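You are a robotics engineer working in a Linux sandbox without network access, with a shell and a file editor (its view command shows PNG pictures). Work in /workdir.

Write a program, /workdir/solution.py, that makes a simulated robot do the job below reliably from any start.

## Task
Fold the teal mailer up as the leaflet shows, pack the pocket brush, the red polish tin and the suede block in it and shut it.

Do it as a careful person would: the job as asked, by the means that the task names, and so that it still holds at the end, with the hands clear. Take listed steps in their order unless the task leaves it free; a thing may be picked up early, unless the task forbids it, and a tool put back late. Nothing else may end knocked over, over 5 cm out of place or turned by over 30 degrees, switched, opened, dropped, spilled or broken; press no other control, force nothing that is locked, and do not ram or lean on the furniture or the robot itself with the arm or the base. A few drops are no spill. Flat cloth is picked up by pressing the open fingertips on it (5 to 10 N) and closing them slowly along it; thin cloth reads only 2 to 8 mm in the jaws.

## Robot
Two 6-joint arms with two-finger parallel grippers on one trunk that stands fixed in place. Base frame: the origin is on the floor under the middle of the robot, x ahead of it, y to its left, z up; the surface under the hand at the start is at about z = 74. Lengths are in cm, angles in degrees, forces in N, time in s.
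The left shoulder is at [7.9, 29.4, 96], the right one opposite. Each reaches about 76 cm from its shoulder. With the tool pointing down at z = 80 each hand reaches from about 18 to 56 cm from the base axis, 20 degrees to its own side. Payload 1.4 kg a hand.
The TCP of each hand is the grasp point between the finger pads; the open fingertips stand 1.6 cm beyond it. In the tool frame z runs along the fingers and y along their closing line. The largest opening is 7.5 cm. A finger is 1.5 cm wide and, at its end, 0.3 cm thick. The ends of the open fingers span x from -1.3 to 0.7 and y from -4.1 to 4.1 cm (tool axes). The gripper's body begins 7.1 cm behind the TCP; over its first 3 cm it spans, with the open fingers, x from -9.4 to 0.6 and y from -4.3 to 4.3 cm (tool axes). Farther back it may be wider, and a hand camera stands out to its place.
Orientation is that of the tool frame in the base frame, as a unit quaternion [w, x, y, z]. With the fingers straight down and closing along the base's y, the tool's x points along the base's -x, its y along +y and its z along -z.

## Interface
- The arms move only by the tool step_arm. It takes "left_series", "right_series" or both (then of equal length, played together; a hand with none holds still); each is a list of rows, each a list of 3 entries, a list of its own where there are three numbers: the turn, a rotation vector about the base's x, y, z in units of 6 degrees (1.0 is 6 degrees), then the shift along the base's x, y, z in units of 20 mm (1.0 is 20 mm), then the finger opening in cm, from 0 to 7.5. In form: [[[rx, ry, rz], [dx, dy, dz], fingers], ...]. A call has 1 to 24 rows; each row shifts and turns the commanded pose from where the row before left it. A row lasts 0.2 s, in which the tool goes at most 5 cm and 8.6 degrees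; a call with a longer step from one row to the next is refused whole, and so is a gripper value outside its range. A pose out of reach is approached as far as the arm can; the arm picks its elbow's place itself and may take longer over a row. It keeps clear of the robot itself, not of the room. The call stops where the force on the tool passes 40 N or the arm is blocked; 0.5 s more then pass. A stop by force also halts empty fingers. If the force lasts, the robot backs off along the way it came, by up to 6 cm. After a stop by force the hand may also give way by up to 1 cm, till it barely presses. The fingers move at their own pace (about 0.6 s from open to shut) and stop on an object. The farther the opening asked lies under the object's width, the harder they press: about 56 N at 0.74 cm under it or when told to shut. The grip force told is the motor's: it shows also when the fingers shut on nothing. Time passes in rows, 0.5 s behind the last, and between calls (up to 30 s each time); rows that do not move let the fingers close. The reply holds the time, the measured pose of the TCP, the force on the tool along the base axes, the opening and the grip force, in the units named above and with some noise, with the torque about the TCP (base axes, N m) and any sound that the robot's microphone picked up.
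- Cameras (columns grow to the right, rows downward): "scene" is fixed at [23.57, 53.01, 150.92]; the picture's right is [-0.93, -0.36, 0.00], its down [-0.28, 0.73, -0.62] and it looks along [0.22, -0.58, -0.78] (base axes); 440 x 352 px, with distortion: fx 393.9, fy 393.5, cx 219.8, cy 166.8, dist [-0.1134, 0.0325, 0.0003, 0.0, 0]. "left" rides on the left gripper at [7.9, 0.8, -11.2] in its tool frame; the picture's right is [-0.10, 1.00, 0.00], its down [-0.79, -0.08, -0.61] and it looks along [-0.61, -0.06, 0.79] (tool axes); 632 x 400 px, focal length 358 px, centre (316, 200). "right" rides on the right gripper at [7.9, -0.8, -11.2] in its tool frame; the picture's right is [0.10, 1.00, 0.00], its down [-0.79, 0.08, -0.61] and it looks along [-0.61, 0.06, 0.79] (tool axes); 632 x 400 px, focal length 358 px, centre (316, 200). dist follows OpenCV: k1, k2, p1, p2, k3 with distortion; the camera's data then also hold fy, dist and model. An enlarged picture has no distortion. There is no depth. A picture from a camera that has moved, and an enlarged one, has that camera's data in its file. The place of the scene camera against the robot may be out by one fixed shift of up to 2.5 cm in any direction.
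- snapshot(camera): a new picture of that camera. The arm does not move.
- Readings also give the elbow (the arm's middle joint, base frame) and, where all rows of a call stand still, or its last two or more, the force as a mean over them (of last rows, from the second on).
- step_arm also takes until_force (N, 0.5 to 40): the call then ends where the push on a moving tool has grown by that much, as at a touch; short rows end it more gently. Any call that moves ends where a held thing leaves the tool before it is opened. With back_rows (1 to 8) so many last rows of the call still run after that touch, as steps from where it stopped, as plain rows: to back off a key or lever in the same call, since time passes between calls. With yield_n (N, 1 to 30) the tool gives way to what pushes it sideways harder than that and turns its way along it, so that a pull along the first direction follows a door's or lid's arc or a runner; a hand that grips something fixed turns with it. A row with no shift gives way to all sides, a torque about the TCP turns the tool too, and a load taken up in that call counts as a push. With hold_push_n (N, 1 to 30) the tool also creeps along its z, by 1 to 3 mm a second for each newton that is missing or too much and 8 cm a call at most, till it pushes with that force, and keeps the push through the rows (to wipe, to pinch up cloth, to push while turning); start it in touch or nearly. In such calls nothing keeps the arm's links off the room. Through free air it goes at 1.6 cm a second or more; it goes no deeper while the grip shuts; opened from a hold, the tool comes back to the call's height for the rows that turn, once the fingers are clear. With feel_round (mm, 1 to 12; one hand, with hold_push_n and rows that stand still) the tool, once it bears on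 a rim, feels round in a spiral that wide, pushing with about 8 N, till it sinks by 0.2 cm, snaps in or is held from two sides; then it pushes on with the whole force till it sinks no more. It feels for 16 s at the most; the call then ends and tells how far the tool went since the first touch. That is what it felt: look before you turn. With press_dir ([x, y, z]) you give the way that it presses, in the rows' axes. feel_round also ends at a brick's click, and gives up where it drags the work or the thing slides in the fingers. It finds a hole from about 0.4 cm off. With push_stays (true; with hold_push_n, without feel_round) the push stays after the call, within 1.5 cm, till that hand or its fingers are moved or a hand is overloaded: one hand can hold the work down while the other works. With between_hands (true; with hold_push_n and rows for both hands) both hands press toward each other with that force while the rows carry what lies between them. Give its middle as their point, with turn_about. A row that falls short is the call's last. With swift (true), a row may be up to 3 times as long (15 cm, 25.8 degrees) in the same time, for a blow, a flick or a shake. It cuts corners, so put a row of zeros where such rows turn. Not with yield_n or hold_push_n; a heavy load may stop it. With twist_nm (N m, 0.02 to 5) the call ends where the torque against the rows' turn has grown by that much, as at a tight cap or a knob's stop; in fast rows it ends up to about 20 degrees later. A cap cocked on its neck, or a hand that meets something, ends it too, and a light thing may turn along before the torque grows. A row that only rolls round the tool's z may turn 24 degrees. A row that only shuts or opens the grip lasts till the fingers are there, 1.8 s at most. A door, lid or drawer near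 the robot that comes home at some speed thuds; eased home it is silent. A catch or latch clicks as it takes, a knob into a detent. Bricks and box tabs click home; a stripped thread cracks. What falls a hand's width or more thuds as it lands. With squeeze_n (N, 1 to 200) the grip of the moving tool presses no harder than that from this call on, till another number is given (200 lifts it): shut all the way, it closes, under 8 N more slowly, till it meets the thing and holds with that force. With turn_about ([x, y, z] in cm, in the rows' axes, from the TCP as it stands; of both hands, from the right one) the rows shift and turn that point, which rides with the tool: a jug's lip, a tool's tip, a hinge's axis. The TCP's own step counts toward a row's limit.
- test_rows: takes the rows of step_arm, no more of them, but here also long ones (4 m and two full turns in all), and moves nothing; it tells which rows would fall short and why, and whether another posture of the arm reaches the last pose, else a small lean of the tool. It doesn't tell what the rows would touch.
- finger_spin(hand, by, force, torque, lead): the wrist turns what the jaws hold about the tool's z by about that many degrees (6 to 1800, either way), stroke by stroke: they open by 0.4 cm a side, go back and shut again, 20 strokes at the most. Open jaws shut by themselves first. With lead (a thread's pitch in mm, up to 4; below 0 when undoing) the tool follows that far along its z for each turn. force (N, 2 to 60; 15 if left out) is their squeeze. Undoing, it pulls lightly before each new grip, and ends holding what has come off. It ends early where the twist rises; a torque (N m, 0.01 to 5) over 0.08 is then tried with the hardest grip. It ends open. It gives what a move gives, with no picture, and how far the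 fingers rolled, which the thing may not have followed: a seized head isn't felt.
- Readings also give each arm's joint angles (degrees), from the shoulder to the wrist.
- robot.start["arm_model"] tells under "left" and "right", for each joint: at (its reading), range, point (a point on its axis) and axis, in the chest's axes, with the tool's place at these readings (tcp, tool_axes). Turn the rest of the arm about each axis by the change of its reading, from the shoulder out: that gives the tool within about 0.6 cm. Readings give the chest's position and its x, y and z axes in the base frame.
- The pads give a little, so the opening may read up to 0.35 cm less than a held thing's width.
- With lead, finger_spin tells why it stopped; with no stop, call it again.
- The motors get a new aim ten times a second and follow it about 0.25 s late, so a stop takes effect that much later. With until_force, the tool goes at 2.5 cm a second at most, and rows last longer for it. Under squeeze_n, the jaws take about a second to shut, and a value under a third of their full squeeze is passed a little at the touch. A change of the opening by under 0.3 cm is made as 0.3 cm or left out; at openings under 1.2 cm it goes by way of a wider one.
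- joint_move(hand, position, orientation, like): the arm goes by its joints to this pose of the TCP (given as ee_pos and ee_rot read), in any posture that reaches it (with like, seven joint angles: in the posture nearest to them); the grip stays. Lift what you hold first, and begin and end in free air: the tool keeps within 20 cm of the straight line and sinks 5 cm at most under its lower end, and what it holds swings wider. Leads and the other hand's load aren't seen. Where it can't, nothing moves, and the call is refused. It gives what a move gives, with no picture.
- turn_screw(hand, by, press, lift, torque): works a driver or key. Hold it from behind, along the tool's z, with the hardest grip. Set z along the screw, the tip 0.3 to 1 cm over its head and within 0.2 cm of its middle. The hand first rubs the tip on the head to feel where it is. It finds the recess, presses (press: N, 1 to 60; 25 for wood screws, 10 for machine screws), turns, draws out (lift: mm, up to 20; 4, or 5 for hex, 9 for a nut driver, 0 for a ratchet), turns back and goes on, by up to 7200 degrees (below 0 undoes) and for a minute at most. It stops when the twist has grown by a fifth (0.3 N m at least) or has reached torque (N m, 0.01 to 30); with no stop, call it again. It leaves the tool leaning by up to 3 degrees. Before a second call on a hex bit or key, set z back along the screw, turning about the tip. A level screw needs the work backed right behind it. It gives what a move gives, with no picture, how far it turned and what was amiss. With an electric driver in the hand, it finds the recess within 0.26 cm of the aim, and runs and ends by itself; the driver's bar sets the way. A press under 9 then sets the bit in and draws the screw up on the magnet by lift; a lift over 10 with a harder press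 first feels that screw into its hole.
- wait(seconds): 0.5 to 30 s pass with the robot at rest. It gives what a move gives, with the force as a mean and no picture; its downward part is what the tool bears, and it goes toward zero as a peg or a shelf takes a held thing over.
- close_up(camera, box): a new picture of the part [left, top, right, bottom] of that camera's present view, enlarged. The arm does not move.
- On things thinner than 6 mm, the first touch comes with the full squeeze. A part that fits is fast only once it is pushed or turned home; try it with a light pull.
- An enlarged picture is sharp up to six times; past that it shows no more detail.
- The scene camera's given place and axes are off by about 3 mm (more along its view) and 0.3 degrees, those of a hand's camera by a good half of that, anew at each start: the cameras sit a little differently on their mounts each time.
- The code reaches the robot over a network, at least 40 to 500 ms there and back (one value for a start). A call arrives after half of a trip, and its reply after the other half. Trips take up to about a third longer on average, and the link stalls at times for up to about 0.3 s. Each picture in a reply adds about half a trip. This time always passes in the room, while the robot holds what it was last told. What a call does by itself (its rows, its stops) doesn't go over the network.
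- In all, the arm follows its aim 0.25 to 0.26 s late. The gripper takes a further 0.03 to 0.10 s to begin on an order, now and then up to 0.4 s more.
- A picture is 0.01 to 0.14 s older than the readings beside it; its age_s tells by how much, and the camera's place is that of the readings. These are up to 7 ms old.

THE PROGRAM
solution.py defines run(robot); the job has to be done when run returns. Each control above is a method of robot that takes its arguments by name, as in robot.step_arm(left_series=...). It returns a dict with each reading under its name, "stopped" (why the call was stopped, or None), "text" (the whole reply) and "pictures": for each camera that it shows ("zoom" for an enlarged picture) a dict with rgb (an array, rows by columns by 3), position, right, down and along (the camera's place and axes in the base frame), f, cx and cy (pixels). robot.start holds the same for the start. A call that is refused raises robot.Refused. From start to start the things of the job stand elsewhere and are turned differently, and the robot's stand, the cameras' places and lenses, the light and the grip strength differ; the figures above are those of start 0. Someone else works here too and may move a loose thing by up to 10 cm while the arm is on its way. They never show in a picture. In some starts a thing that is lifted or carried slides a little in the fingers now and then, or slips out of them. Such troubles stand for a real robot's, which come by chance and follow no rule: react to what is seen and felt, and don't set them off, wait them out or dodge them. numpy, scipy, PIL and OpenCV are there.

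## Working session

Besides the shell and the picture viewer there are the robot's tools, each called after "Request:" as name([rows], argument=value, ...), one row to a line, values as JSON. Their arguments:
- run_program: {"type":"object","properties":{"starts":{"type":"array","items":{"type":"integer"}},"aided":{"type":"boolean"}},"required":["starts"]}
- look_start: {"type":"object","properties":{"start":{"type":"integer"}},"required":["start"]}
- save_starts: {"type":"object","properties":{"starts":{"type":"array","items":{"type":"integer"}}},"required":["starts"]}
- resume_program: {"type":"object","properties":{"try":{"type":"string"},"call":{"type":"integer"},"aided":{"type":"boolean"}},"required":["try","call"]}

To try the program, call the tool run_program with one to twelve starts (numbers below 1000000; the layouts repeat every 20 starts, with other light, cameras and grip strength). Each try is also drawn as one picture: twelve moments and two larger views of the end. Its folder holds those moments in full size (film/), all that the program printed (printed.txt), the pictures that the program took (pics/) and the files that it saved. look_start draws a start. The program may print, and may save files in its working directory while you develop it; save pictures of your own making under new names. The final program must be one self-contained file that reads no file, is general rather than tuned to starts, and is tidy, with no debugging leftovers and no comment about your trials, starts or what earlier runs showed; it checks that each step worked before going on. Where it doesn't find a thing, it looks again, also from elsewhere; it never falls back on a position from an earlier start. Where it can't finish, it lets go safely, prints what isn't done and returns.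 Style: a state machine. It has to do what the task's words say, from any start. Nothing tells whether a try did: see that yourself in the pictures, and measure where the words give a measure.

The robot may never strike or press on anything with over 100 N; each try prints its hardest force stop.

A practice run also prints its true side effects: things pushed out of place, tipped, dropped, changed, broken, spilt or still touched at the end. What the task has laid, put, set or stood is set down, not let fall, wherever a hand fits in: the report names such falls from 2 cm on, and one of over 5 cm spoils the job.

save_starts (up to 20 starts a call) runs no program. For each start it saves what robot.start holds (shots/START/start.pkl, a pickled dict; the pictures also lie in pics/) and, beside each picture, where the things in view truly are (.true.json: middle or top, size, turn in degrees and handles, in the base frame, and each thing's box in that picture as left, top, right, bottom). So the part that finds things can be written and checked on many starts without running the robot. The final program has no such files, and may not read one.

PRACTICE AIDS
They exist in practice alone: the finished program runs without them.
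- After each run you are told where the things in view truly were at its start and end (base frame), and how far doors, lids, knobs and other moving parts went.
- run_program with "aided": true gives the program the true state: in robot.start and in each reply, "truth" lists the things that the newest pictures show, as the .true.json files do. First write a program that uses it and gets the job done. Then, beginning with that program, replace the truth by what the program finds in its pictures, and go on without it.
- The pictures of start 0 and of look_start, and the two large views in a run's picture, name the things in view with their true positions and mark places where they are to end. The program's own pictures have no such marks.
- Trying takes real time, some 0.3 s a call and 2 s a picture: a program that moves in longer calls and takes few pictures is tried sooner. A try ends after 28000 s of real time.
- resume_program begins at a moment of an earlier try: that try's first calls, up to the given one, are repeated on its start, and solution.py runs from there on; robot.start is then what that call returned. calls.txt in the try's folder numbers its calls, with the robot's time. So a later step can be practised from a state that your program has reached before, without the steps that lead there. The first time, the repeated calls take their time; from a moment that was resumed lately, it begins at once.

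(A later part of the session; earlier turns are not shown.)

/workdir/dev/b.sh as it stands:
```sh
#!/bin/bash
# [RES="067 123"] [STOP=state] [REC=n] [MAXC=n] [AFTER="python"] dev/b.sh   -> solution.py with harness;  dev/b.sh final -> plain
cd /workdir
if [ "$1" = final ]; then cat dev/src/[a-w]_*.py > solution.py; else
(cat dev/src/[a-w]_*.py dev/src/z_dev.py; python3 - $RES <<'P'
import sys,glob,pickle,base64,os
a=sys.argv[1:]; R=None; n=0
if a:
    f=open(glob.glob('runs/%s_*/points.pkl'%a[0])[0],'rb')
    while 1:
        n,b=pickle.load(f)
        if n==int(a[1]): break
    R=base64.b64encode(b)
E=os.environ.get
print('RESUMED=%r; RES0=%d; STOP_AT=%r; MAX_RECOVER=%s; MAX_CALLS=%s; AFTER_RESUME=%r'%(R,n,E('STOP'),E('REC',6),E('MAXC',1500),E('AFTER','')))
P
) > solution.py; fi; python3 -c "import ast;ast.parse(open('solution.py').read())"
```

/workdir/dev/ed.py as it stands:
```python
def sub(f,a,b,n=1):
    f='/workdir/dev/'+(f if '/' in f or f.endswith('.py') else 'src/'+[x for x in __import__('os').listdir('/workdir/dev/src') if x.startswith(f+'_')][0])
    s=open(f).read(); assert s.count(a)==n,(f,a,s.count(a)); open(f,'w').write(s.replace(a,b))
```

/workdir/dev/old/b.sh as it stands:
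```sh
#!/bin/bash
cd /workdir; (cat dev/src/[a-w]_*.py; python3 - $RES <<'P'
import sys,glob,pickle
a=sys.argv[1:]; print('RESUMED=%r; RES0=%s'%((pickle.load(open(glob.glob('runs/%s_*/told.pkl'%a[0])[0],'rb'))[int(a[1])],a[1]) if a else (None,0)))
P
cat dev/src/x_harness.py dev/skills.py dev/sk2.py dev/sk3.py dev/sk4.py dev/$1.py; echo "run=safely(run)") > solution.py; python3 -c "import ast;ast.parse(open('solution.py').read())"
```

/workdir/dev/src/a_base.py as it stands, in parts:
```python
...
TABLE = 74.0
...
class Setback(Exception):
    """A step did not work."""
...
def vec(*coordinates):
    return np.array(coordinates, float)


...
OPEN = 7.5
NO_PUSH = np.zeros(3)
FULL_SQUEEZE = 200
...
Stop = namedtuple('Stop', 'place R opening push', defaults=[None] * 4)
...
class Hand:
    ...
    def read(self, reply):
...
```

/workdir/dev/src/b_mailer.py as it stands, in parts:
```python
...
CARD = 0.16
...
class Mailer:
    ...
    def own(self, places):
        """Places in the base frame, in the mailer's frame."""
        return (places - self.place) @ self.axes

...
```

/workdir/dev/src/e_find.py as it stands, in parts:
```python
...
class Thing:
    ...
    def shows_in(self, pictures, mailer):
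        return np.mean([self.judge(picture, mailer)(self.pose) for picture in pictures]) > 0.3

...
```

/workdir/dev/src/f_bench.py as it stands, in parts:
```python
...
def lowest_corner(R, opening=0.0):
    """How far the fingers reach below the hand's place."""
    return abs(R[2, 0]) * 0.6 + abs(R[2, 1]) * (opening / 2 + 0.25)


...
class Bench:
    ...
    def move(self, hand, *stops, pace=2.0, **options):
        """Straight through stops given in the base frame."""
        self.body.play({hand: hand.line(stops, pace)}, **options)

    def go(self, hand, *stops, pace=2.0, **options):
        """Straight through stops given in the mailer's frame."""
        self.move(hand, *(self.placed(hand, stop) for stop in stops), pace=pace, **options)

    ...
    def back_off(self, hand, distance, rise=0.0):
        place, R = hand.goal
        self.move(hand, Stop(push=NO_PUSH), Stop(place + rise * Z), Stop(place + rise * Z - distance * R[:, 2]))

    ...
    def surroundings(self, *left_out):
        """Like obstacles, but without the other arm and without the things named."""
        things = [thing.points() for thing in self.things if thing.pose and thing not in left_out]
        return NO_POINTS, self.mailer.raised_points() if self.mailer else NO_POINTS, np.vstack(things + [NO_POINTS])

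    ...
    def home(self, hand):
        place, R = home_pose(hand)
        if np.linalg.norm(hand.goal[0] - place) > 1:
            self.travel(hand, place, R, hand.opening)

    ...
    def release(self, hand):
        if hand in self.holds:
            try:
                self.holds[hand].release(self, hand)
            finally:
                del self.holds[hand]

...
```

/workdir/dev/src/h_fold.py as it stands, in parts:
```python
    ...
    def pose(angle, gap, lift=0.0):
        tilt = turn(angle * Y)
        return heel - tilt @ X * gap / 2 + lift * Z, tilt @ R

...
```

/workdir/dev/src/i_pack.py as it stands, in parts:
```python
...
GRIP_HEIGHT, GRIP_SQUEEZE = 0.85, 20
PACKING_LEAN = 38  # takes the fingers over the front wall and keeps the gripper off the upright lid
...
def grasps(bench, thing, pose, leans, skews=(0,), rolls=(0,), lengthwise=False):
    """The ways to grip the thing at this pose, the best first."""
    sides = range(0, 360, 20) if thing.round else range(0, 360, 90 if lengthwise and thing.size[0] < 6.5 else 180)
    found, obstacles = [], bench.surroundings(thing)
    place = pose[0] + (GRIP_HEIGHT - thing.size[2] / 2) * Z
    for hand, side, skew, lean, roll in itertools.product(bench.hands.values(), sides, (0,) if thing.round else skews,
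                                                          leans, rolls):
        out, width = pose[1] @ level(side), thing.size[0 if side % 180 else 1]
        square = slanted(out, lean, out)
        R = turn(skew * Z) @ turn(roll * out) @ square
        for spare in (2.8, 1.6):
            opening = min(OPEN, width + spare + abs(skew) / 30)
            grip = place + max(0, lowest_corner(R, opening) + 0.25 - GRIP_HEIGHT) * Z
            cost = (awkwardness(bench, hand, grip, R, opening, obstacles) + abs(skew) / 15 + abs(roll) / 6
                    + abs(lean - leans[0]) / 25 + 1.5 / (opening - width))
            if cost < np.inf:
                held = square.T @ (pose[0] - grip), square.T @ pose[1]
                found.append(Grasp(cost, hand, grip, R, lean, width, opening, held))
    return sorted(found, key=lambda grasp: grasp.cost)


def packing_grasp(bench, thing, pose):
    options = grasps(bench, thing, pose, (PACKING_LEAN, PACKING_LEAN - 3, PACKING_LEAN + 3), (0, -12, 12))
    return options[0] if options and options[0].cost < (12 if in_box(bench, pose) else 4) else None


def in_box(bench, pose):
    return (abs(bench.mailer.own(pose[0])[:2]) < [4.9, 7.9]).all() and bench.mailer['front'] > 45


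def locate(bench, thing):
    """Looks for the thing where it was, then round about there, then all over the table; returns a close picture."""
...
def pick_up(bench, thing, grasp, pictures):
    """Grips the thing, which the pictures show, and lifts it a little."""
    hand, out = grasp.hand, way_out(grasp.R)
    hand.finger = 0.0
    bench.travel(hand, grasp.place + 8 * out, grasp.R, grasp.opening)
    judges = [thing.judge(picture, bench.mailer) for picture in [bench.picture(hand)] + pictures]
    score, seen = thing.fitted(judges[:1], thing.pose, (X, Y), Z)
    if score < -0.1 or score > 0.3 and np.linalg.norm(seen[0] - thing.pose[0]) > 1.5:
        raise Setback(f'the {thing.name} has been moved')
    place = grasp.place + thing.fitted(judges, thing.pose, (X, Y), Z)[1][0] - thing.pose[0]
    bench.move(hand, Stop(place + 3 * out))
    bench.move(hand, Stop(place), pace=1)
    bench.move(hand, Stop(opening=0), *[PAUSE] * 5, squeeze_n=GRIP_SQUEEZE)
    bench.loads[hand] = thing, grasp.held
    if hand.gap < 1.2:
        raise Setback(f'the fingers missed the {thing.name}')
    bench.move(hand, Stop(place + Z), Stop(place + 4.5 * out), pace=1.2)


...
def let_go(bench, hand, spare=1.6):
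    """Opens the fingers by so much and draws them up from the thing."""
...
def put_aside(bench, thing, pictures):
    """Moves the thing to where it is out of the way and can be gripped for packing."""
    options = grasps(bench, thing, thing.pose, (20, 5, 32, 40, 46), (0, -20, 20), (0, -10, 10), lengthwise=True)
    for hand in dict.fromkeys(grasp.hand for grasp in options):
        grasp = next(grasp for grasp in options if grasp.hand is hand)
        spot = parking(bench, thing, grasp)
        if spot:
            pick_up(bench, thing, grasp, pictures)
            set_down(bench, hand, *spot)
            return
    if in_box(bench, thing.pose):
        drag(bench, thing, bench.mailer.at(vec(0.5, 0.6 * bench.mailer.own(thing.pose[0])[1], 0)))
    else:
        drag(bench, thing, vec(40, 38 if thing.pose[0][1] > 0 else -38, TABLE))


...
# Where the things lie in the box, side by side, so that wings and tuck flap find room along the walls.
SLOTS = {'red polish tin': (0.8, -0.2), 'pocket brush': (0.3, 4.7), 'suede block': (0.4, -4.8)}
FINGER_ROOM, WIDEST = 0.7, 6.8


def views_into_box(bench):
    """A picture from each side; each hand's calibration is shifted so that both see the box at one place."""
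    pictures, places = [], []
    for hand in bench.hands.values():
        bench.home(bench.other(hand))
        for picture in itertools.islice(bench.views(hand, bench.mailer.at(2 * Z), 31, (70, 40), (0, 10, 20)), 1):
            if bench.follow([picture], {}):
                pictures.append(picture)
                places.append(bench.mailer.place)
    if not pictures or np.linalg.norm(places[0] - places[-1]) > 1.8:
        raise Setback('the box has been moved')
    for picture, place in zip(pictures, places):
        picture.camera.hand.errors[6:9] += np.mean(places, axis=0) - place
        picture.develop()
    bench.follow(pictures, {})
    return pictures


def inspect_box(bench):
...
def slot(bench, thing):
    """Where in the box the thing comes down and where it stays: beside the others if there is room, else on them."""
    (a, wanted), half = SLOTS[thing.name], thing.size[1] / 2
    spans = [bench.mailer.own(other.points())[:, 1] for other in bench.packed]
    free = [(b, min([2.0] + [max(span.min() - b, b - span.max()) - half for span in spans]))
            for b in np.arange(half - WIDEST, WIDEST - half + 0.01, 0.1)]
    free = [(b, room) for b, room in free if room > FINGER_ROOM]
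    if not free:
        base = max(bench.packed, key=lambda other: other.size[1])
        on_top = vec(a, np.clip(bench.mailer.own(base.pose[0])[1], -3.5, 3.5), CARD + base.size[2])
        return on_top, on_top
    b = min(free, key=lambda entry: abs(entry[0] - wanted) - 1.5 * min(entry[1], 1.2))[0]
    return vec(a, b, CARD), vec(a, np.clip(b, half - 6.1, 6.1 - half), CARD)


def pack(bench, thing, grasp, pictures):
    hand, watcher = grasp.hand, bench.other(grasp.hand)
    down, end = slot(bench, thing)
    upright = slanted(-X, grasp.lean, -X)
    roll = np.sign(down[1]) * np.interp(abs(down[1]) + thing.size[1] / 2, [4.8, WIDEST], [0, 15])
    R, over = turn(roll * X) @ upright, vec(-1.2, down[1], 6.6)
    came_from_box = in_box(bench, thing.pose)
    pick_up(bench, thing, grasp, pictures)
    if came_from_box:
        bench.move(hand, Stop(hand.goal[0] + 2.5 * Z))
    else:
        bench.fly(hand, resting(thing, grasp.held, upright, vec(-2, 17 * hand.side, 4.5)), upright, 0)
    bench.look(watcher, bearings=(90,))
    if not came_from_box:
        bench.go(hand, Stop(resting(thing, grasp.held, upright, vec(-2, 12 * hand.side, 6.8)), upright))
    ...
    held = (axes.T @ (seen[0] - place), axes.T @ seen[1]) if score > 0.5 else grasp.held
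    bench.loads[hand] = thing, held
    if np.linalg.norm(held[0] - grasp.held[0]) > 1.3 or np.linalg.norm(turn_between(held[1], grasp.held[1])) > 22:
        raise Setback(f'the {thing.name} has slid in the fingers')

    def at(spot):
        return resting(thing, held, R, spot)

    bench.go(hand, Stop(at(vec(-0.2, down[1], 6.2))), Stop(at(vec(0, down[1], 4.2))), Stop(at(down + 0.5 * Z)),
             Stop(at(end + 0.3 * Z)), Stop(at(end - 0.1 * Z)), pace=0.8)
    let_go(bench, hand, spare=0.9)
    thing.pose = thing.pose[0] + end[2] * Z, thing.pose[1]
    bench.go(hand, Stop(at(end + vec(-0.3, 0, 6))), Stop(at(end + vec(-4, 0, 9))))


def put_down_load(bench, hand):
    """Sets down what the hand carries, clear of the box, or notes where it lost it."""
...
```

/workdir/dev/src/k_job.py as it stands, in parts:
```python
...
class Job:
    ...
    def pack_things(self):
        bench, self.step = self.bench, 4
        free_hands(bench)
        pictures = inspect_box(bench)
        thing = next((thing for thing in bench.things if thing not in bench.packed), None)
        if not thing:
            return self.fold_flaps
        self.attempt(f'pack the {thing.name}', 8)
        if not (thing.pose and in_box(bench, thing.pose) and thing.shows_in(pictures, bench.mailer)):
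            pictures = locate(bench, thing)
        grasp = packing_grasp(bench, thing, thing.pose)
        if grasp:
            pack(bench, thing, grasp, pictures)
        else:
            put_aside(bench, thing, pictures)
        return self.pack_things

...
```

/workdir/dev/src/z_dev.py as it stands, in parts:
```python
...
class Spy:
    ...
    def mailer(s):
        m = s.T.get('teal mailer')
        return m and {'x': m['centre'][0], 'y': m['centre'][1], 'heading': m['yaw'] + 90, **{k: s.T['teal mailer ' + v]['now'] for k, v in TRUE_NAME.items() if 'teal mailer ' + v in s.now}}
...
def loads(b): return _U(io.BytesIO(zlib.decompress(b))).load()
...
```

```bash
cd /workdir; awk '$1>=350 && $1<=406' runs/071_start9/trace.txt | grep -v "saw\|inspect_box\|locate " | cut -c1-170; sed -n 130,220p dev/src/e_find.py
```

```text
350  pick red polish tin right cost 0.7 lean 38 out 143 open 7.5
351   pick_up:4/travel |r e[0.1 0 -0.1] F[0 0 0] g7.5 | leaflet[81.1 -4.1 87.3 10 0 ]
353   pick_up:10 |r e[0.2 0 0 ] F[3 -1 -4] g7.5 | 
354   pick_up:11 |r e[-0.1 0 0.1] F[2 -1 -2] g7.5 | 
355   pick_up:12 |r e[0 0 -0] F[2 -1 -2] g5.2 | tin[65.3 -39.3 74.9 102 0 ]
356   pick_up:16 |r e[-0.2 0.1 -0.4] F[-2 1 3] g5.2 | tin[63.9 -38.7 78.6 102 0 ]
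357   pack:11/fly |r e[0 -0.2 -0.2] F[-3 0 6] g5.2 | tin[41.4 -16.9 79.5 139 0 ]
358   pack:12/look |l e[0 -0.1 0.1] F[0 0 2] g7.5 | 
360   pack:14 |r e[0.1 0 -0.2] F[-1 0 2] g5.2 | tin[41.3 -11.9 81.9 139 0 ]
361   pack:15 |r e[-0.1 -0.3 -0.3] F[-2 -1 3] g5.2 | tin[41.8 -0.4 81.6 139 0 ]
364   pack:31 |r e[-0.2 -0.3 -0.3] F[1 0 -2] g5.2 | tin[43.7 -0.3 76.1 139 0 ]
365   let_go:5 |r e[-0.3 -0.4 -0.3] F[1 1 -2] g6.1 | tin[43.7 -0.3 75.1 139 0 ]
366   let_go:6 |r e[-0.2 -0.4 -0.2] F[-2 -1 4] g6.1 | 
367   pack:35 |r e[-0.2 0.1 0.1] F[0 0 0] g6.1 | 
367 STATE pack_things t=764 
368   views_into_box:4/home |r e[0 0.1 0.4] F[0 0 -0] g6.1 | 
369   views_into_box:5/views |l e[0 -0.1 -0.3] F[1 0 -1] g7.5 | 
371   views_into_box:4/home |l e[0.1 -0.2 0.2] F[-1 1 -2] g7.5 | 
372   views_into_box:5/views |r e[-0.2 -0.1 -0.2] F[0 0 2] g7.5 | 
374   view:3/views |l e[-0.7 -0.1 0.1] F[1 0 -1] g7.5 | 
375  pick pocket brush left cost 0.5 lean 38 out 146 open 5.6
376   pick_up:4/travel |l e[-0.1 0.1 -0.2] F[0 0 1] g5.6 | 
378   pick_up:10 |l e[-0.4 -0.2 -0.2] F[1 0 -1] g5.6 | 
379   pick_up:11 |l e[-0.4 -0.1 0 ] F[1 0 -1] g5.6 | 
380   pick_up:12 |l e[-0.1 -0.1 0 ] F[1 0 -1] g2.7 | 
381   pick_up:16 |l e[-0.1 -0.1 -0.1] F[-1 0 2] g2.7 | brush[58.4 29.8 79.1 146 0 ]
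382   pack:11/fly |l e[-0.1 0 0.1] F[-1 0 2] g2.7 | brush[40.6 16.8 79.9 181 0 ]
383   pack:12/look |r e[0.3 0 0 ] F[0 0 1] g7.5 | 
385   pack:14 |l e[-0.3 0 -0.5] F[-2 1 3] g2.7 | brush[40.5 11.7 81.7 181 0 ]
386   pack:15 |l e[-0.3 0 -0.4] F[-1 0 2] g2.7 | brush[41.6 4.7 81.8 181 11 ]
389   pack:31 |l e[-0.4 0.1 0.1] F[1 0 -0] g2.7 | brush[43.1 4.6 75.5 181 11 ]
390   let_go:5 |l e[-0.3 0.2 0.1] F[1 0 -1] g3.6 | brush[43.1 4.7 75.2 181 0 ]
391   let_go:6 |l e[-0.2 0 -0.1] F[-1 0 2] g3.6 | 
392   pack:35 |l e[-0.2 -0.2 -0.1] F[-1 0 1] g3.6 | 
392 STATE pack_things t=809 
393   views_into_box:4/home |r e[0 0 0] F[0 -1 -1] g7.5 | 
394   views_into_box:5/views |l e[-0.1 0 -0.2] F[0 0 0] g7.5 | 
396   views_into_box:4/home |l e[-0.2 -0.3 -0.1] F[0 1 2] g7.5 | 
397   views_into_box:5/views |r e[-0.2 0.1 0 ] F[0 0 2] g7.5 | 
398  pick pocket brush right cost 6.7 lean 38 out 165 open 6.0
399   pick_up:4/travel |r e[0 -0.2 -0.1] F[0 0 2] g6.0 | 
401   pick_up:10 |r e[0 0 0] F[1 0 -2] g6.0 | M[43.5 -0.2 0.1 1 0 ] tin[43.7 -0.6 75.1 139 0 ]
402   pick_up:11 |r e[0.5 0.3 1 ] F[1 0 -3] g6.0 | brush[43.1 4.5 75.2 180 0 ]
403   pick_up:12 |r e[0.3 0.1 0.2] F[0 0 -2] g3.4 | M[41.2 -1.2 0.1 -16 0 ] LI=86 brush[43.2 4.7 75.4 164 5 ] tin[42.8 -1.3 75.1 132 0 ]
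404   pick_up:16 |r e[-0.1 -0.1 -0.4] F[-1 0 3] g3.4 | M[39.4 -1 3.3 -16 2 ] brush[41.5 4.8 78.8 164 6 ] tin[41 -1.2 78.3 132 2 ]
405   pack:9 |r e[0 -0.1 -0.5] F[-1 0 4] g3.4 | M[39.5 -0.9 5.7 -16 2 ] brush[41.5 4.9 81.2 164 6 ] tin[41.1 -1.1 80.6 132 2 ]
406   pack:12/look |l e[-0.3 0 0 ] F[-1 0 3] g7.5 | tin[41 -1.2 80.8 132 2 ]
        masks = closed(getattr(picture, self.colour)), closed(~(picture.wood | picture.teal | picture.hidden))
        sums = [np.pad(np.cumsum((2.0 * mask - 1) * ~hidden, axis=1), ((1, 1), (1, 0))) for mask in masks]

        def score(pose):
            return np.mean([covered_share(row_sums, picture.pixels(pose[0] + points @ pose[1].T))
                            for row_sums, points in zip(sums, (self.coloured, self.corners))])
        return score

    def fitted(self, judges, pose, shifts, axis):
        """The best score and pose near this one, shifted along the given directions and turned about the axis."""
        def varied(amounts):
            return pose[0] + amounts[1:] @ np.array(shifts), turn(15 * amounts[0] * axis) @ pose[1]

        def cost(amounts):
            return 0.002 * amounts @ amounts - sum(judge(varied(amounts)) for judge in judges)

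        count = len(shifts) + 1
        best = minimize(cost, np.zeros(count), method='Nelder-Mead', options={
            'initial_simplex': 0.6 * np.eye(count + 1, count, -1), 'xatol': 0.02, 'fatol': 1e-3})
        return -best.fun, varied(best.x)

    def spotted(self, picture, judge):
        """Poses on the table at which the picture clearly shows the thing."""
        patches = cv2.morphologyEx(np.uint8(getattr(picture, self.colour)), cv2.MORPH_OPEN, np.ones((3, 3)))
        _, labels, sizes, middles = cv2.connectedComponentsWithStats(closed(patches))
        for label in np.nonzero(sizes[1:, cv2.CC_STAT_AREA] > 60)[0] + 1:
            place = picture.ground(middles[label], 0.7 * self.size[2])
            area = sizes[label, cv2.CC_STAT_AREA] * ((place - picture.eye) @ picture.axes[:, 2]
                                                     / picture.camera.focal) ** 2
            if not (0.15 < area / self.size[:2].prod() < 2.5 and 12 < place[0] < 85 and abs(place[1]) < 65):
                continue
            guess = max((self.lying(*place[:2], heading) for heading in range(0, 180, 15)), key=judge)
            score, pose = self.fitted([judge], guess, (X, Y), Z)
            if score > 0.45 and self.stands_out(picture, pose):
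                yield pose

    def stands_out(self, picture, pose):
        """Whether it is mostly table or card that shows round the pose."""
        corners = hull(picture.pixels(pose[0] + (self.corners * (1 + 2.4 / self.size)) @ pose[1].T))
        ring = np.vstack([np.linspace(a, b, int(np.linalg.norm(b - a)) + 1)
                          for a, b in zip(corners, np.roll(corners, -1, axis=0))])
        return sampled(picture.wood | picture.teal, ring).sum() > 0.7 * sampled(~picture.hidden, ring).sum()

    def find(self, pictures, table):
        """The thing's pose on the table, or None where the pictures do not show it."""
        judges = [self.judge(picture) for picture in pictures]
        poses = [pose for picture, judge in zip(pictures, judges) for pose in self.spotted(picture, judge)
                 if table.margin(pose[0][None]) > 0]
        if not poses:
            return None
        pose = max(poses, key=lambda pose: sum(max(judge(pose), -0.3) for judge in judges))
        clear = [judge for judge in judges if judge(pose) > 0.3]
        return self.fitted(clear, pose, (X, Y), Z)[1]


def things_to_pack():
    return [Thing('red polish tin', (5.4, 5.4, 1.8), 2.7, 'red', (5.4, 5.4, 0.7)),
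            Thing('pocket brush', (8.0, 2.8, 2.0), 0.9, 'dark', (8.0, 2.8, 2.0), (0.84, 0.62)),
            Thing('suede block', (6.2, 2.4, 1.8), 0.2, 'yellow', (4.0, 2.4, 1.8))]


class Table:
    """Where the table's top is known to be bare but for loose things, in cells of a centimetre."""

    CORNER, CELLS = np.array([0, -80]), (100, 160)

    def __init__(self, pictures, mailer):
        cells = np.dstack([*(np.indices(self.CELLS) + self.CORNER[:, None, None]), np.full(self.CELLS, TABLE)])
        wood, seen = np.zeros((2, *self.CELLS))
        for picture in pictures:
            pixels, ahead = picture.pixels(cells), (cells - picture.eye) @ picture.axes[:, 2] > 5
            wood += sampled(picture.wood, pixels) & ahead
            seen += sampled(~picture.hidden, pixels) & ahead
        bare = np.uint8(wood > 0.35 * seen)
        for outline in mailer.outlines():
            fill(bare, (outline[:, :2] - self.CORNER)[:, ::-1])
        bare = ~grown(~grown(cv2.medianBlur(bare, 3), 5), 5)
        walls = np.where(abs(cells[..., 1]) < 43, ~bare & (cells[..., 0] > 50), distance_transform_edt(~bare) > 10)
        self.to_edge = distance_transform_edt(bare) - 0.5
        self.to_walls = distance_transform_edt(~walls) - distance_transform_edt(walls)

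    def look_up(self, distances, points):
        return map_coordinates(distances, (points[:, :2] - self.CORNER).T, order=1, mode='nearest')

    def margin(self, points):
        """How far the points lie within the bare top."""
        return self.look_up(self.to_edge, points).min()

    def room(self, balls):
        """Room to whatever stands behind or beside the bare top, such as the leaflet. Takes bare points too."""
        return (self.look_up(self.to_walls, balls) - (balls[:, 3] if balls.shape[1] > 3 else 0)).min()
```

```bash
cd /workdir; cat > /tmp/e.py <<'E'
exec(open('/workdir/dev/ed.py').read())
sub('i', '''        for spare in (2.8, 1.6):
            opening = min(OPEN, width + spare + abs(skew) / 30)
            grip = place + max(0, lowest_corner(R, opening) + 0.25 - GRIP_HEIGHT) * Z
''', '''        for spare in (1.8, 1.1) if boxed else (2.8, 1.6):
            opening = min(OPEN, width + spare + abs(skew) / 30)
            grip = place + max(0, lowest_corner(R, opening) + 0.25 - GRIP_HEIGHT) * Z
            if boxed and not all(in_box(bench, grip + way * (opening / 2 + 0.7) * R[:, 1]) for way in (1, -1)):
                continue
''')
sub('i', '''    found, obstacles = [], bench.surroundings(thing)
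    place = pose[0]''', '''    found, obstacles, boxed = [], bench.surroundings(thing), in_box(bench, pose[0])
    place = pose[0]''')
sub('i', '''    options = grasps(bench, thing, pose, (PACKING_LEAN, PACKING_LEAN - 3, PACKING_LEAN + 3), (0, -12, 12))
    return options[0] if options and options[0].cost < (12 if in_box(bench, pose) else 4) else None


def in_box(bench, pose):
    return (abs(bench.mailer.own(pose[0])[:2]) < [4.9, 7.9]).all() and bench.mailer['front'] > 45
''', '''    leans, boxed = (PACKING_LEAN, PACKING_LEAN - 3, PACKING_LEAN + 3), in_box(bench, pose[0])
    options = grasps(bench, thing, pose, leans, *(((0,), (0, -10, 10)) if boxed else ((0, -12, 12),)))
    return options[0] if options and options[0].cost < (14 if boxed else 4) else None


def in_box(bench, place):
    return (abs(bench.mailer.own(place)[:2]) < [4.9, 7.9]).all() and bench.mailer['front'] > 45
''')
sub('i', '''    if hand.gap < 1.2:
        raise Setback(f'the fingers missed the {thing.name}')
''', '''    if not 1.2 < hand.gap < grasp.width + 0.35:
        let_go(bench, hand)
        raise Setback(f'the fingers missed the {thing.name}')
''')
sub('i', "    if in_box(bench, thing.pose):\n        drag", "    if in_box(bench, thing.pose[0]):\n        drag")
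sub('i', "came_from_box = in_box(bench, thing.pose)", "came_from_box = in_box(bench, thing.pose[0])")
sub('k', "in_box(bench, thing.pose) and", "in_box(bench, thing.pose[0]) and")
sub('i', '''SLOTS = {'red polish tin': (0.8, -0.2), 'pocket brush': (0.3, 4.7), 'suede block': (0.4, -4.8)}
FINGER_ROOM, WIDEST = 0.7, 6.8
''', '''SLOTS = {'red polish tin': -0.2, 'pocket brush': 4.7, 'suede block': -4.8}
FINGER_ROOM, WIDEST = 0.6, 6.8
COMING_DOWN, STAYING = 0.5, 1.1  # toward the back wall, which lines a long thing up
''')
sub('i', "(a, wanted), half = SLOTS[thing.name], thing.size[1] / 2", "wanted, half = SLOTS[thing.name], thing.size[1] / 2")
sub('i', "on_top = vec(a, np.clip", "on_top = vec(COMING_DOWN, np.clip")
sub('i', "return vec(a, b, CARD), vec(a, np.clip", "return vec(COMING_DOWN, b, CARD), vec(STAYING, np.clip")
sub('i', '''    bench.go(hand, Stop(at(vec(-0.2, down[1], 6.2))), Stop(at(vec(0, down[1], 4.2))), Stop(at(down + 0.5 * Z)),
             Stop(at(end + 0.3 * Z)), Stop(at(end - 0.1 * Z)), pace=0.8)
''', '''    bench.go(hand, Stop(at(vec(*down[:2], 6.2))), Stop(at(down + 0.5 * Z)), Stop(at(end + 0.3 * Z)),
             Stop(at(end - 0.1 * Z)), pace=0.8)
''')
sub('k', '''        for hand in bench.hands.values():
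            with suppress(Setback):
                if hand in bench.loads:
                    put_down_load(bench, hand)
            bench.loads.pop(hand, None)
            with suppress(Setback):
                if hand in bench.holds:
                    bench.release(hand)
                elif hand.pose[0][2] < TABLE + 20:
                    bench.move(hand, Stop(opening=max(hand.gap, 1.0), push=NO_PUSH), squeeze_n=FULL_SQUEEZE)
                    bench.back_off(hand, 6, rise=1.0)
        for hand in bench.hands.values():
            with suppress(Setback):
                bench.home(hand)
''', '''        for hand in sorted(bench.hands.values(), key=bench.busy):
            with suppress(Setback):
                if hand in bench.loads:
                    put_down_load(bench, hand)
            bench.loads.pop(hand, None)
            with suppress(Setback):
                if hand in bench.holds:
                    bench.release(hand)
                elif hand.pose[0][2] < TABLE + 20:
                    bench.move(hand, Stop(opening=min(OPEN, max(hand.gap, 1.0)), push=NO_PUSH), squeeze_n=FULL_SQUEEZE)
                    bench.back_off(hand, 6, rise=1.0)
            with suppress(Setback):
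                bench.home(hand)
''')
sub('k', '''        thing = next((thing for thing in bench.things if thing not in bench.packed), None)
''', '''        bench.packed += [thing for thing in bench.things if thing not in bench.packed
                         and lies_in_box(thing) and self.tries[f'straighten the {thing.name}'] >= 2]
        thing = next((thing for thing in bench.things if thing not in bench.packed), None)
''')
sub('k', '''        if not (thing.pose and in_box(bench, thing.pose[0]) and thing.shows_in(pictures, bench.mailer)):
            pictures = locate(bench, thing)
''', '''        if lies_in_box(thing):
            self.tries[f'straighten the {thing.name}'] += 1
        else:
            pictures = locate(bench, thing)
''')
sub('k', '''        bench, self.step = self.bench, 4
''', '''        def lies_in_box(thing):
            return thing.pose and in_box(bench, thing.pose[0]) and thing.shows_in(pictures, bench.mailer)

        bench, self.step = self.bench, 4
''')
E
python3 /tmp/e.py; RES="071 367" REC=2 dev/b.sh
```

```text
(no output)
```

Request:
resume_program(try="071_start9", call=367, aided=true)

```text
start 9: the program ran to its end; ended at 1019 s after 125 calls; force stops 0; side effects: none; picture: runs/072_start9/film.png
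truly, at the start (base frame, cm): teal mailer middle [41.1, -4.5, 74.1], turned -112.0 degrees; pocket brush middle [53.4, 19.4, 75.0], turned -10.0 degrees; teal mailer inside top [41.5, -4.6, 74.2], turned -112.0 degrees; red polish tin middle [65.1, -39.6, 74.9], turned 12.0 degrees; suede block middle [43.8, -28.6, 74.9], turned 52.0 degrees; teal mailer front wall middle [34.3, -1.7, 74.1], turned to 0.0 degrees (shut 90.0, open 0.0); teal mailer right inner wall middle [34.9, -19.5, 74.1], turned to -0.0 degrees (shut 90.0, open 0.0); teal mailer left front ear middle [38.2, 7.5, 74.1], turned to -0.0 degrees (shut 90.0, open 0.0); teal mailer right wall top middle [36.0, -17.0, 74.1], turned to -0.0 degrees (shut 90.0, open 0.0); teal mailer right outer wall middle [37.0, -14.4, 74.1], turned to -0.0 degrees (shut 90.0, open 0.0); teal mailer right front ear middle [30.6, -10.9, 74.1], turned to -0.0 degrees (shut 90.0, open 0.0); teal mailer right back ear middle [44.1, -16.4, 74.1], turned to 0.0 degrees (shut 90.0, open 0.0); teal mailer left outer wall middle [45.2, 5.4, 74.1], turned to -0.0 degrees (shut 90.0, open 0.0); teal mailer left wall top middle [46.3, 8.0, 74.1], turned to -0.0 degrees (shut 90.0, open 0.0); teal mailer right lid wing middle [51.4, -18.6, 74.1], turned to 0.0 degrees (shut 90.0, open 0.0); teal mailer left inner wall middle [47.3, 10.6, 74.1], turned to -0.0 degrees (shut 90.0, open 0.0)
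truly, at the end (base frame, cm): teal mailer left wall top middle [43.8, 7.6, 79.3], turned to 94.8 degrees (shut 90.0, open 0.0); teal mailer right wall top middle [44.0, -8.1, 79.3], turned to 91.4 degrees (shut 90.0, open 0.0); teal mailer left outer wall middle [43.8, 7.8, 76.7], turned to 89.5 degrees (shut 90.0, open 0.0); teal mailer right outer wall middle [44.0, -8.4, 76.7], turned to 89.5 degrees (shut 90.0, open 0.0); teal mailer left lid wing middle [43.8, 7.0, 77.2], turned to 89.9 degrees (shut 90.0, open 0.0); teal mailer right inner wall middle [44.0, -7.9, 76.8], turned to 87.8 degrees (shut 90.0, open 0.0); teal mailer right lid wing middle [43.9, -7.1, 77.2], turned to 103.2 degrees (shut 90.0, open 0.0); teal mailer front wall middle [39.0, -0.3, 76.7], turned to 89.2 degrees (shut 90.0, open 0.0); teal mailer tuck flap middle [39.2, -0.3, 76.6], turned to 88.3 degrees (shut 90.0, open 0.0); teal mailer lid middle [43.9, -0.3, 79.1], turned to 91.2 degrees (shut 90.0, open 0.0); teal mailer back wall middle [48.7, -0.2, 76.7], turned to 91.3 degrees (shut 90.0, open 0.0)
truly, parts that move: teal mailer front wall turns from 90 (shut) to 0 (open) degrees: 0 at the start, 0 to 89.5 on the way, 89.2 at the end; teal mailer right inner wall turns from 90 (shut) to 0 (open) degrees: -0 at the start, -0 to 88.1 on the way, 87.8 at the end; teal mailer left front ear turns from 90 (shut) to 0 (open) degrees: -0 at the start, -0 to 89.5 on the way, 89.5 at the end; teal mailer right wall top turns from 90 (shut) to 0 (open) degrees: -0 at the start, -0 to 92.4 on the way, 91.4 at the end; teal mailer right outer wall turns from 90 (shut) to 0 (open) degrees: -0 at the start, -0 to 90.5 on the way, 89.5 at the end; teal mailer right front ear turns from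 90 (shut) to 0 (open) degrees: -0 at the start, -0 to 90 on the way, 89.4 at the end; teal mailer right back ear turns from 90 (shut) to 0 (open) degrees: 0 at the start, 0 to 90 on the way, 89.4 at the end; teal mailer left outer wall turns from 90 (shut) to 0 (open) degrees: -0 at the start, -0 to 90 on the way, 89.5 at the end
```

```bash
cd /workdir; cat runs/072_start9/log.txt | grep -v views_into | cut -c1-220 | tail -100
```

```text
367 STATE pack_things t=764 
373  inspect_box tin[43.7 -0.2 0.8]*d[0 0.1 0 ] brush[59.9 29.2 -24.1]d[0.4 0.1 6.9] block[45.1 -36.6 -1.2]d[-0.2 0.2 -1.2]
375  locate tin[43.7 -0.2 0.8]*d[0 0.1 0 ] brush[60 29.2 148.3]d[0.5 0.1 -0.7] block[45.1 -36.6 -1.2]d[-0.2 0.2 -1.2]
375  pick pocket brush left cost 0.5 lean 38 out 148 open 5.6
384  saw pack:12/look [43.4 0.1 1 ] d[0 0.1 0 ] LT=90(95) LI=90(84) m52/0.76 0.2s
388  saw pack:18 [43.4 0.1 0.9] d[0 0.1 -0.1] LT=90(95) LI=90(84) m42/0.85 0.2s
392 STATE pack_things t=809 
398  inspect_box tin[43.8 -1.1 0.1]*d[0 0.1 0 ] brush[43.9 4.7 1.3]*d[0 0.1 0.3] block[45.1 -36.6 -1.2]d[-0.2 0.2 -1.2]
400  locate tin[43.8 -1.1 0.1]*d[0 0.1 0 ] brush[43.9 4.7 1.3]*d[0 0.1 0.3] block[45.5 -37.1 -1.5]d[0.2 -0.3 -1.5]
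400  pick suede block right cost 0.5 lean 38 out 179 open 5.2
409  saw pack:12/look [43.2 -0.2 0.5] d[-0.2 -0.2 -0.5] LT=90(95) LI=90(84) m70/0.96 0.0s
413  saw pack:18 [43.2 -0.2 0.2] d[-0.2 -0.2 -0.8] LT=90(95) LI=90(84) m38/0.93 0.0s
417 STATE pack_things t=856 
423  inspect_box tin[43.8 -1.1 0.1]*d[-0.1 0 0 ] brush[43.9 4.5 -2.7]*d[0 -0.1 -3.7] block[43.3 -1.1 1.4]*d[-0.1 0.1 0.4]
423 STATE fold_flaps t=868 
429  saw hold_wall:15/look [43.4 -0.3 0.8] d[0 0.1 -0.2] LT=90(96) LI=90(85) m50/0.96 0.0s
438  saw hold_lid:9/look [43.5 -0.1 -1.1] d[0 0.2 -0.1] L=-0(-0) LT=90(95) LI=90(84) m58/0.95 0.1s
449  saw fold_flaps:19/check [43.4 -0.2 0.1] d[0 0.2 0.1] LW=89(90) m98/0.83 1.3s
449 STATE fold_flaps t=932 
466  saw fold_flaps:19/check [43.4 -0.3 -0.2] d[0 0.1 -0.2] T=69(70) m112/0.91 0.3s
466 STATE fold_flaps t=961 
473  saw fold_flaps:19/check [43.6 -0.2 1.5] d[-0.1 0.2 -0.5] L=1(0) LT=90(95) LI=90(84) RW=103(104) m126/0.92 0.7s
473 STATE fold_flaps t=976 
473 STATE shut t=976 
486  saw shut:9/check [43.8 -0.1 -0.1] d[-0.1 0.2 -1.1] L=92(91) T=90(88) LT=90(95) LI=90(84) RW=90(103) m92/0.88 0.7s
486 STATE shut t=1007 
492 DONE t=1019 {'X': 44, 'Y': 0, 'H': 1, 'F': 89, 'L': 91, 'T': 88, 'LO': 90, 'LT': 95, 'LI': 84, 'LW': 90, 'RO': 90, 'RT': 91, 'RI': 88, 'RW': 103}
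```

```bash
cd /workdir; awk '$1>=385 && $1<=392 || $1>=423' runs/072_start9/trace.txt | grep -v "saw\|inspect_box\|locate " | cut -c1-170
```

```text
385   pack:14 |l e[-0.3 -0.1 -0.4] F[-1 1 2] g2.7 | brush[40.6 11.7 81.6 181 0 ]
386   pack:15 |l e[-0.2 0 -0.4] F[-1 0 2] g2.7 | brush[41.7 4.7 81.7 181 12 ]
389   pack:31 |l e[-0.3 0.1 0 ] F[2 0 -3] g2.7 | brush[43.8 4.5 75.5 181 12 ]
390   let_go:5 |l e[-0.1 -0.1 0.1] F[1 0 -2] g3.6 | brush[43.9 4.6 75.2 181 0 ] tin[43.8 -1.2 75.1 139 0 ]
391   let_go:6 |l e[-0.3 0.2 -0.4] F[-1 0 2] g3.6 | 
392   pack:35 |l e[-0.2 -0.2 -0.2] F[0 1 1] g3.6 | 
392 STATE pack_things t=809 
423 STATE fold_flaps t=868 
424   hold_wall:11/fly |r e[0.1 -0.1 0.2] F[-1 0 -4] g7.5 | 
425   hold_wall:11/fly |l e[-0.2 0 -0.5] F[0 1 1] g3.0 | 
426   hold_wall:13 |l e[0.1 0 -0.3] F[0 0 1] g0.6 | M[43.4 -0.4 0.1 1 0 ]
427   hold_wall:14 |l e[-0.1 0 -0.4] F[0 0 -12] g0.6 | 
428   hold_wall:15/look |r e[0.1 0 -0.2] F[-1 0 2] g7.5 | 
430   pinch_wing:13/fly |r e[-0.2 0 -0.3] F[1 0 1] g3.3 | 
431   pinch_wing:14 |r e[0.1 0.1 -0.2] F[1 1 -1] g3.3 | 
432   pinch_wing:16 |r e[0 0.2 -0.2] F[1 2 -0] g3.3 | RW=108 brush[43.8 4.3 75.3 179 1 ]
433   pinch_wing:17 |r e[0.1 0 0 ] F[2 3 -1] g3.3 | L=-2 RW=139
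434   pinch_wing:20 |r e[-0.2 -0.2 -0.2] F[1 0 -0] g0.6 | L=-1 RW=172
435   slip_off:1 |l e[0.1 -0.2 -0.2] F[-1 1 2] g2.5 | 
436   hold_lid:8 |r e[-0.1 -0.2 -0.4] F[0 0 -6] g0.6 | M[43.5 -0.3 0.1 -1 0 ] brush[44.1 4.4 75.2 179 0 ]
437   hold_lid:9/look |l e[0.1 -0.1 -0.1] F[-1 0 3] g7.5 | 
439   pinch_wing:13/fly |l e[0.1 0.1 -0.3] F[0 1 1] g3.3 | 
440   pinch_wing:14 |l e[0 0.2 0.1] F[1 -2 -1] g3.3 | tin[44 -1.3 75.1 137 0 ]
441   pinch_wing:16 |l e[-0.1 -0.2 -0.2] F[0 -2 -0] g3.3 | LW=104 brush[43.8 4.3 75.2 180 0 ] tin[43.8 -1.4 75.1 138 0 ]
442   pinch_wing:17 |l e[-0.1 0.1 -0.2] F[1 -2 -1] g3.3 | LW=138
443   pinch_wing:20 |l e[-0.5 0.1 -0.4] F[1 1 0] g0.5 | LW=172 brush[44 4.4 75.2 179 0 ]
444   slip_off:1 |l e[-0.1 0 -0.2] F[0 -1 -1] g6.2 | LW=90
445   slip_off:3 |l e[0 -0.1 -0.1] F[-1 2 1] g6.2 | 
446   fold_flaps:19/check |l e[-0.2 0 0 ] F[0 1 1] g7.5 | 
448   fold_flaps:19/check |l e[-0.2 0.1 -0.5] F[-1 1 6] g7.5 | 
449 STATE fold_flaps t=932 
450   fold_tuck:4/fly |l e[-0.3 -0.1 -0.5] F[-1 2 4] g0.0 | 
451   fold_tuck:5 |l e[-0.1 -0.2 -0.3] F[-1 1 -0] g0.0 | 
452   fold_tuck:6/sweep |l e[-0.2 -0.1 -0.4] F[-2 1 0] g0.0 | T=6
453   fold_tuck:6/sweep |l e[-0.4 -0.1 -0.5] F[-2 0 -1] g0.0 | L=1 T=17
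454   fold_tuck:6/sweep |l e[0.4 0 -0.2] F[-3 0 -1] g0.0 | T=19
455   fold_tuck:6/sweep |l e[1.1 0 0.2] F[-4 1 -2] g0.0 | T=22
456   fold_tuck:6/sweep |l e[1 0 0.2] F[-4 1 -3] g0.0 | L=3
457   fold_tuck:6/sweep |l e[0.8 0 0 ] F[-4 1 -3] g0.0 | T=25
458   fold_tuck:6/sweep |l e[1 0 0.2] F[-4 1 -4] g0.0 | T=47
459   fold_tuck:6/sweep |l e[0.1 0.3 -0.4] F[-1 0 -5] g0.0 | T=97
460   fold_tuck:6/sweep |l e[-0.7 0.7 -1.9] F[1 0 -2] g0.0 | T=128
461   fold_tuck:6/sweep |l e[-0.5 0.6 -1.1] F[1 0 1] g0.0 | T=133
462   fold_tuck:7 |l e[-0.1 0 -0.8] F[-2 2 4] g0.0 | L=1 T=70
463   fold_flaps:19/check |l e[-0.3 0.1 -0.5] F[-1 1 5] g7.5 | 
465   fold_flaps:19/check |l e[0 -0.1 -0.5] F[0 0 -0] g7.5 | 
466 STATE fold_flaps t=961 
467   slip_off:1 |r e[0 0.1 0 ] F[1 1 -1] g6.2 | M[43.7 -0.4 0.1 2 0 ] RW=104 tin[44.3 -1.3 75.1 141 0 ] block[43.9 -1.3 76.9 183 0 ]
468   slip_off:3 |r e[0 -0.1 -0.3] F[0 -1 0] g6.2 | 
469   free_hands:3/home |r e[0.1 -0.3 0 ] F[-1 0 -0] g6.2 | 
470   fold_flaps:19/check |l e[0 -0.1 0.2] F[0 0 1] g7.5 | 
472   fold_flaps:19/check |l e[-0.1 -0.1 -1 ] F[0 0 3] g7.5 | 
473 STATE fold_flaps t=976 
473 STATE shut t=976 
474   shut_lid:31/fly |l e[-0.6 -0.3 -0.3] F[0 1 2] g4.7 | 
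475   shut_lid:32 |l e[-0.3 -0.4 -0.1] F[0 0 -0] g4.7 | T=75
476   shut_lid:33 |l e[-0.2 -0.2 0 ] F[0 0 -1] g4.3 | M[44.2 -0.3 0.1 1 0 ] B=92 L=61 T=108 brush[44.8 4.4 75.2 180 0 ] tin[44.9 -1.2 75.1 140 0 ] block[44.4 -1.3 76.9 18
477   shut_lid:35 |l e[-0.2 0 -0.3] F[0 0 -3] g3.9 | L=69 T=104 brush[44.5 4.4 75.2 180 0 ]
478   shut_lid:35 |l e[-0.3 0.1 -0.5] F[0 0 -2] g3.4 | L=77 T=100
479   shut_lid:36 |l e[-0.1 0.3 -0.7] F[-1 0 1] g5.0 | M[44 -0.3 0.1 0 0 ] brush[44.3 4.5 75.2 180 0 ]
480   shut_lid:39 |l e[-0.1 0.4 -0.7] F[-1 0 2] g5.0 | tin[44.6 -1.2 75.1 140 0 ]
481   shut_lid:40 |l e[0 0.2 -0.1] F[0 -1 -6] g5.0 | L=91 T=88
482   shut_lid:41 |l e[-0.1 0.1 -0.5] F[0 1 4] g5.0 | 
483   shut:9/check |l e[0.1 -0.1 -0.1] F[0 0 -0] g7.5 | 
485   shut:9/check |l e[-0.2 -0.1 -0.4] F[0 0 3] g7.5 | 
486 STATE shut t=1007 
487   clear_hands:11 |l e[-0.2 0 -0.4] F[0 0 3] g7.5 | 
488   clear_hands:12/back_off |l e[0.1 0.1 -0.2] F[0 0 3] g7.5 | 
489   clear_hands:14/home |l e[0 0.1 -0.1] F[0 0 1] g7.5 | 
490   clear_hands:11 |r e[-0.1 -0.3 0 ] F[0 0 1] g6.2 | 
491   clear_hands:12/back_off |r e[0 -0.2 0 ] F[0 0 -1] g6.2 | 
492   clear_hands:14/home |r e[-0.1 -0.1 0.4] F[0 0 -4] g6.2 | 
492 DONE t=1019 {'X': 44, 'Y': 0, 'H': 1, 'F': 89, 'L': 91, 'T': 88, 'LO': 90, 'LT': 95, 'LI': 84, 'LW': 90, 'RO': 90, 'RT': 91, 'RI': 88, 'RW': 103}
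```

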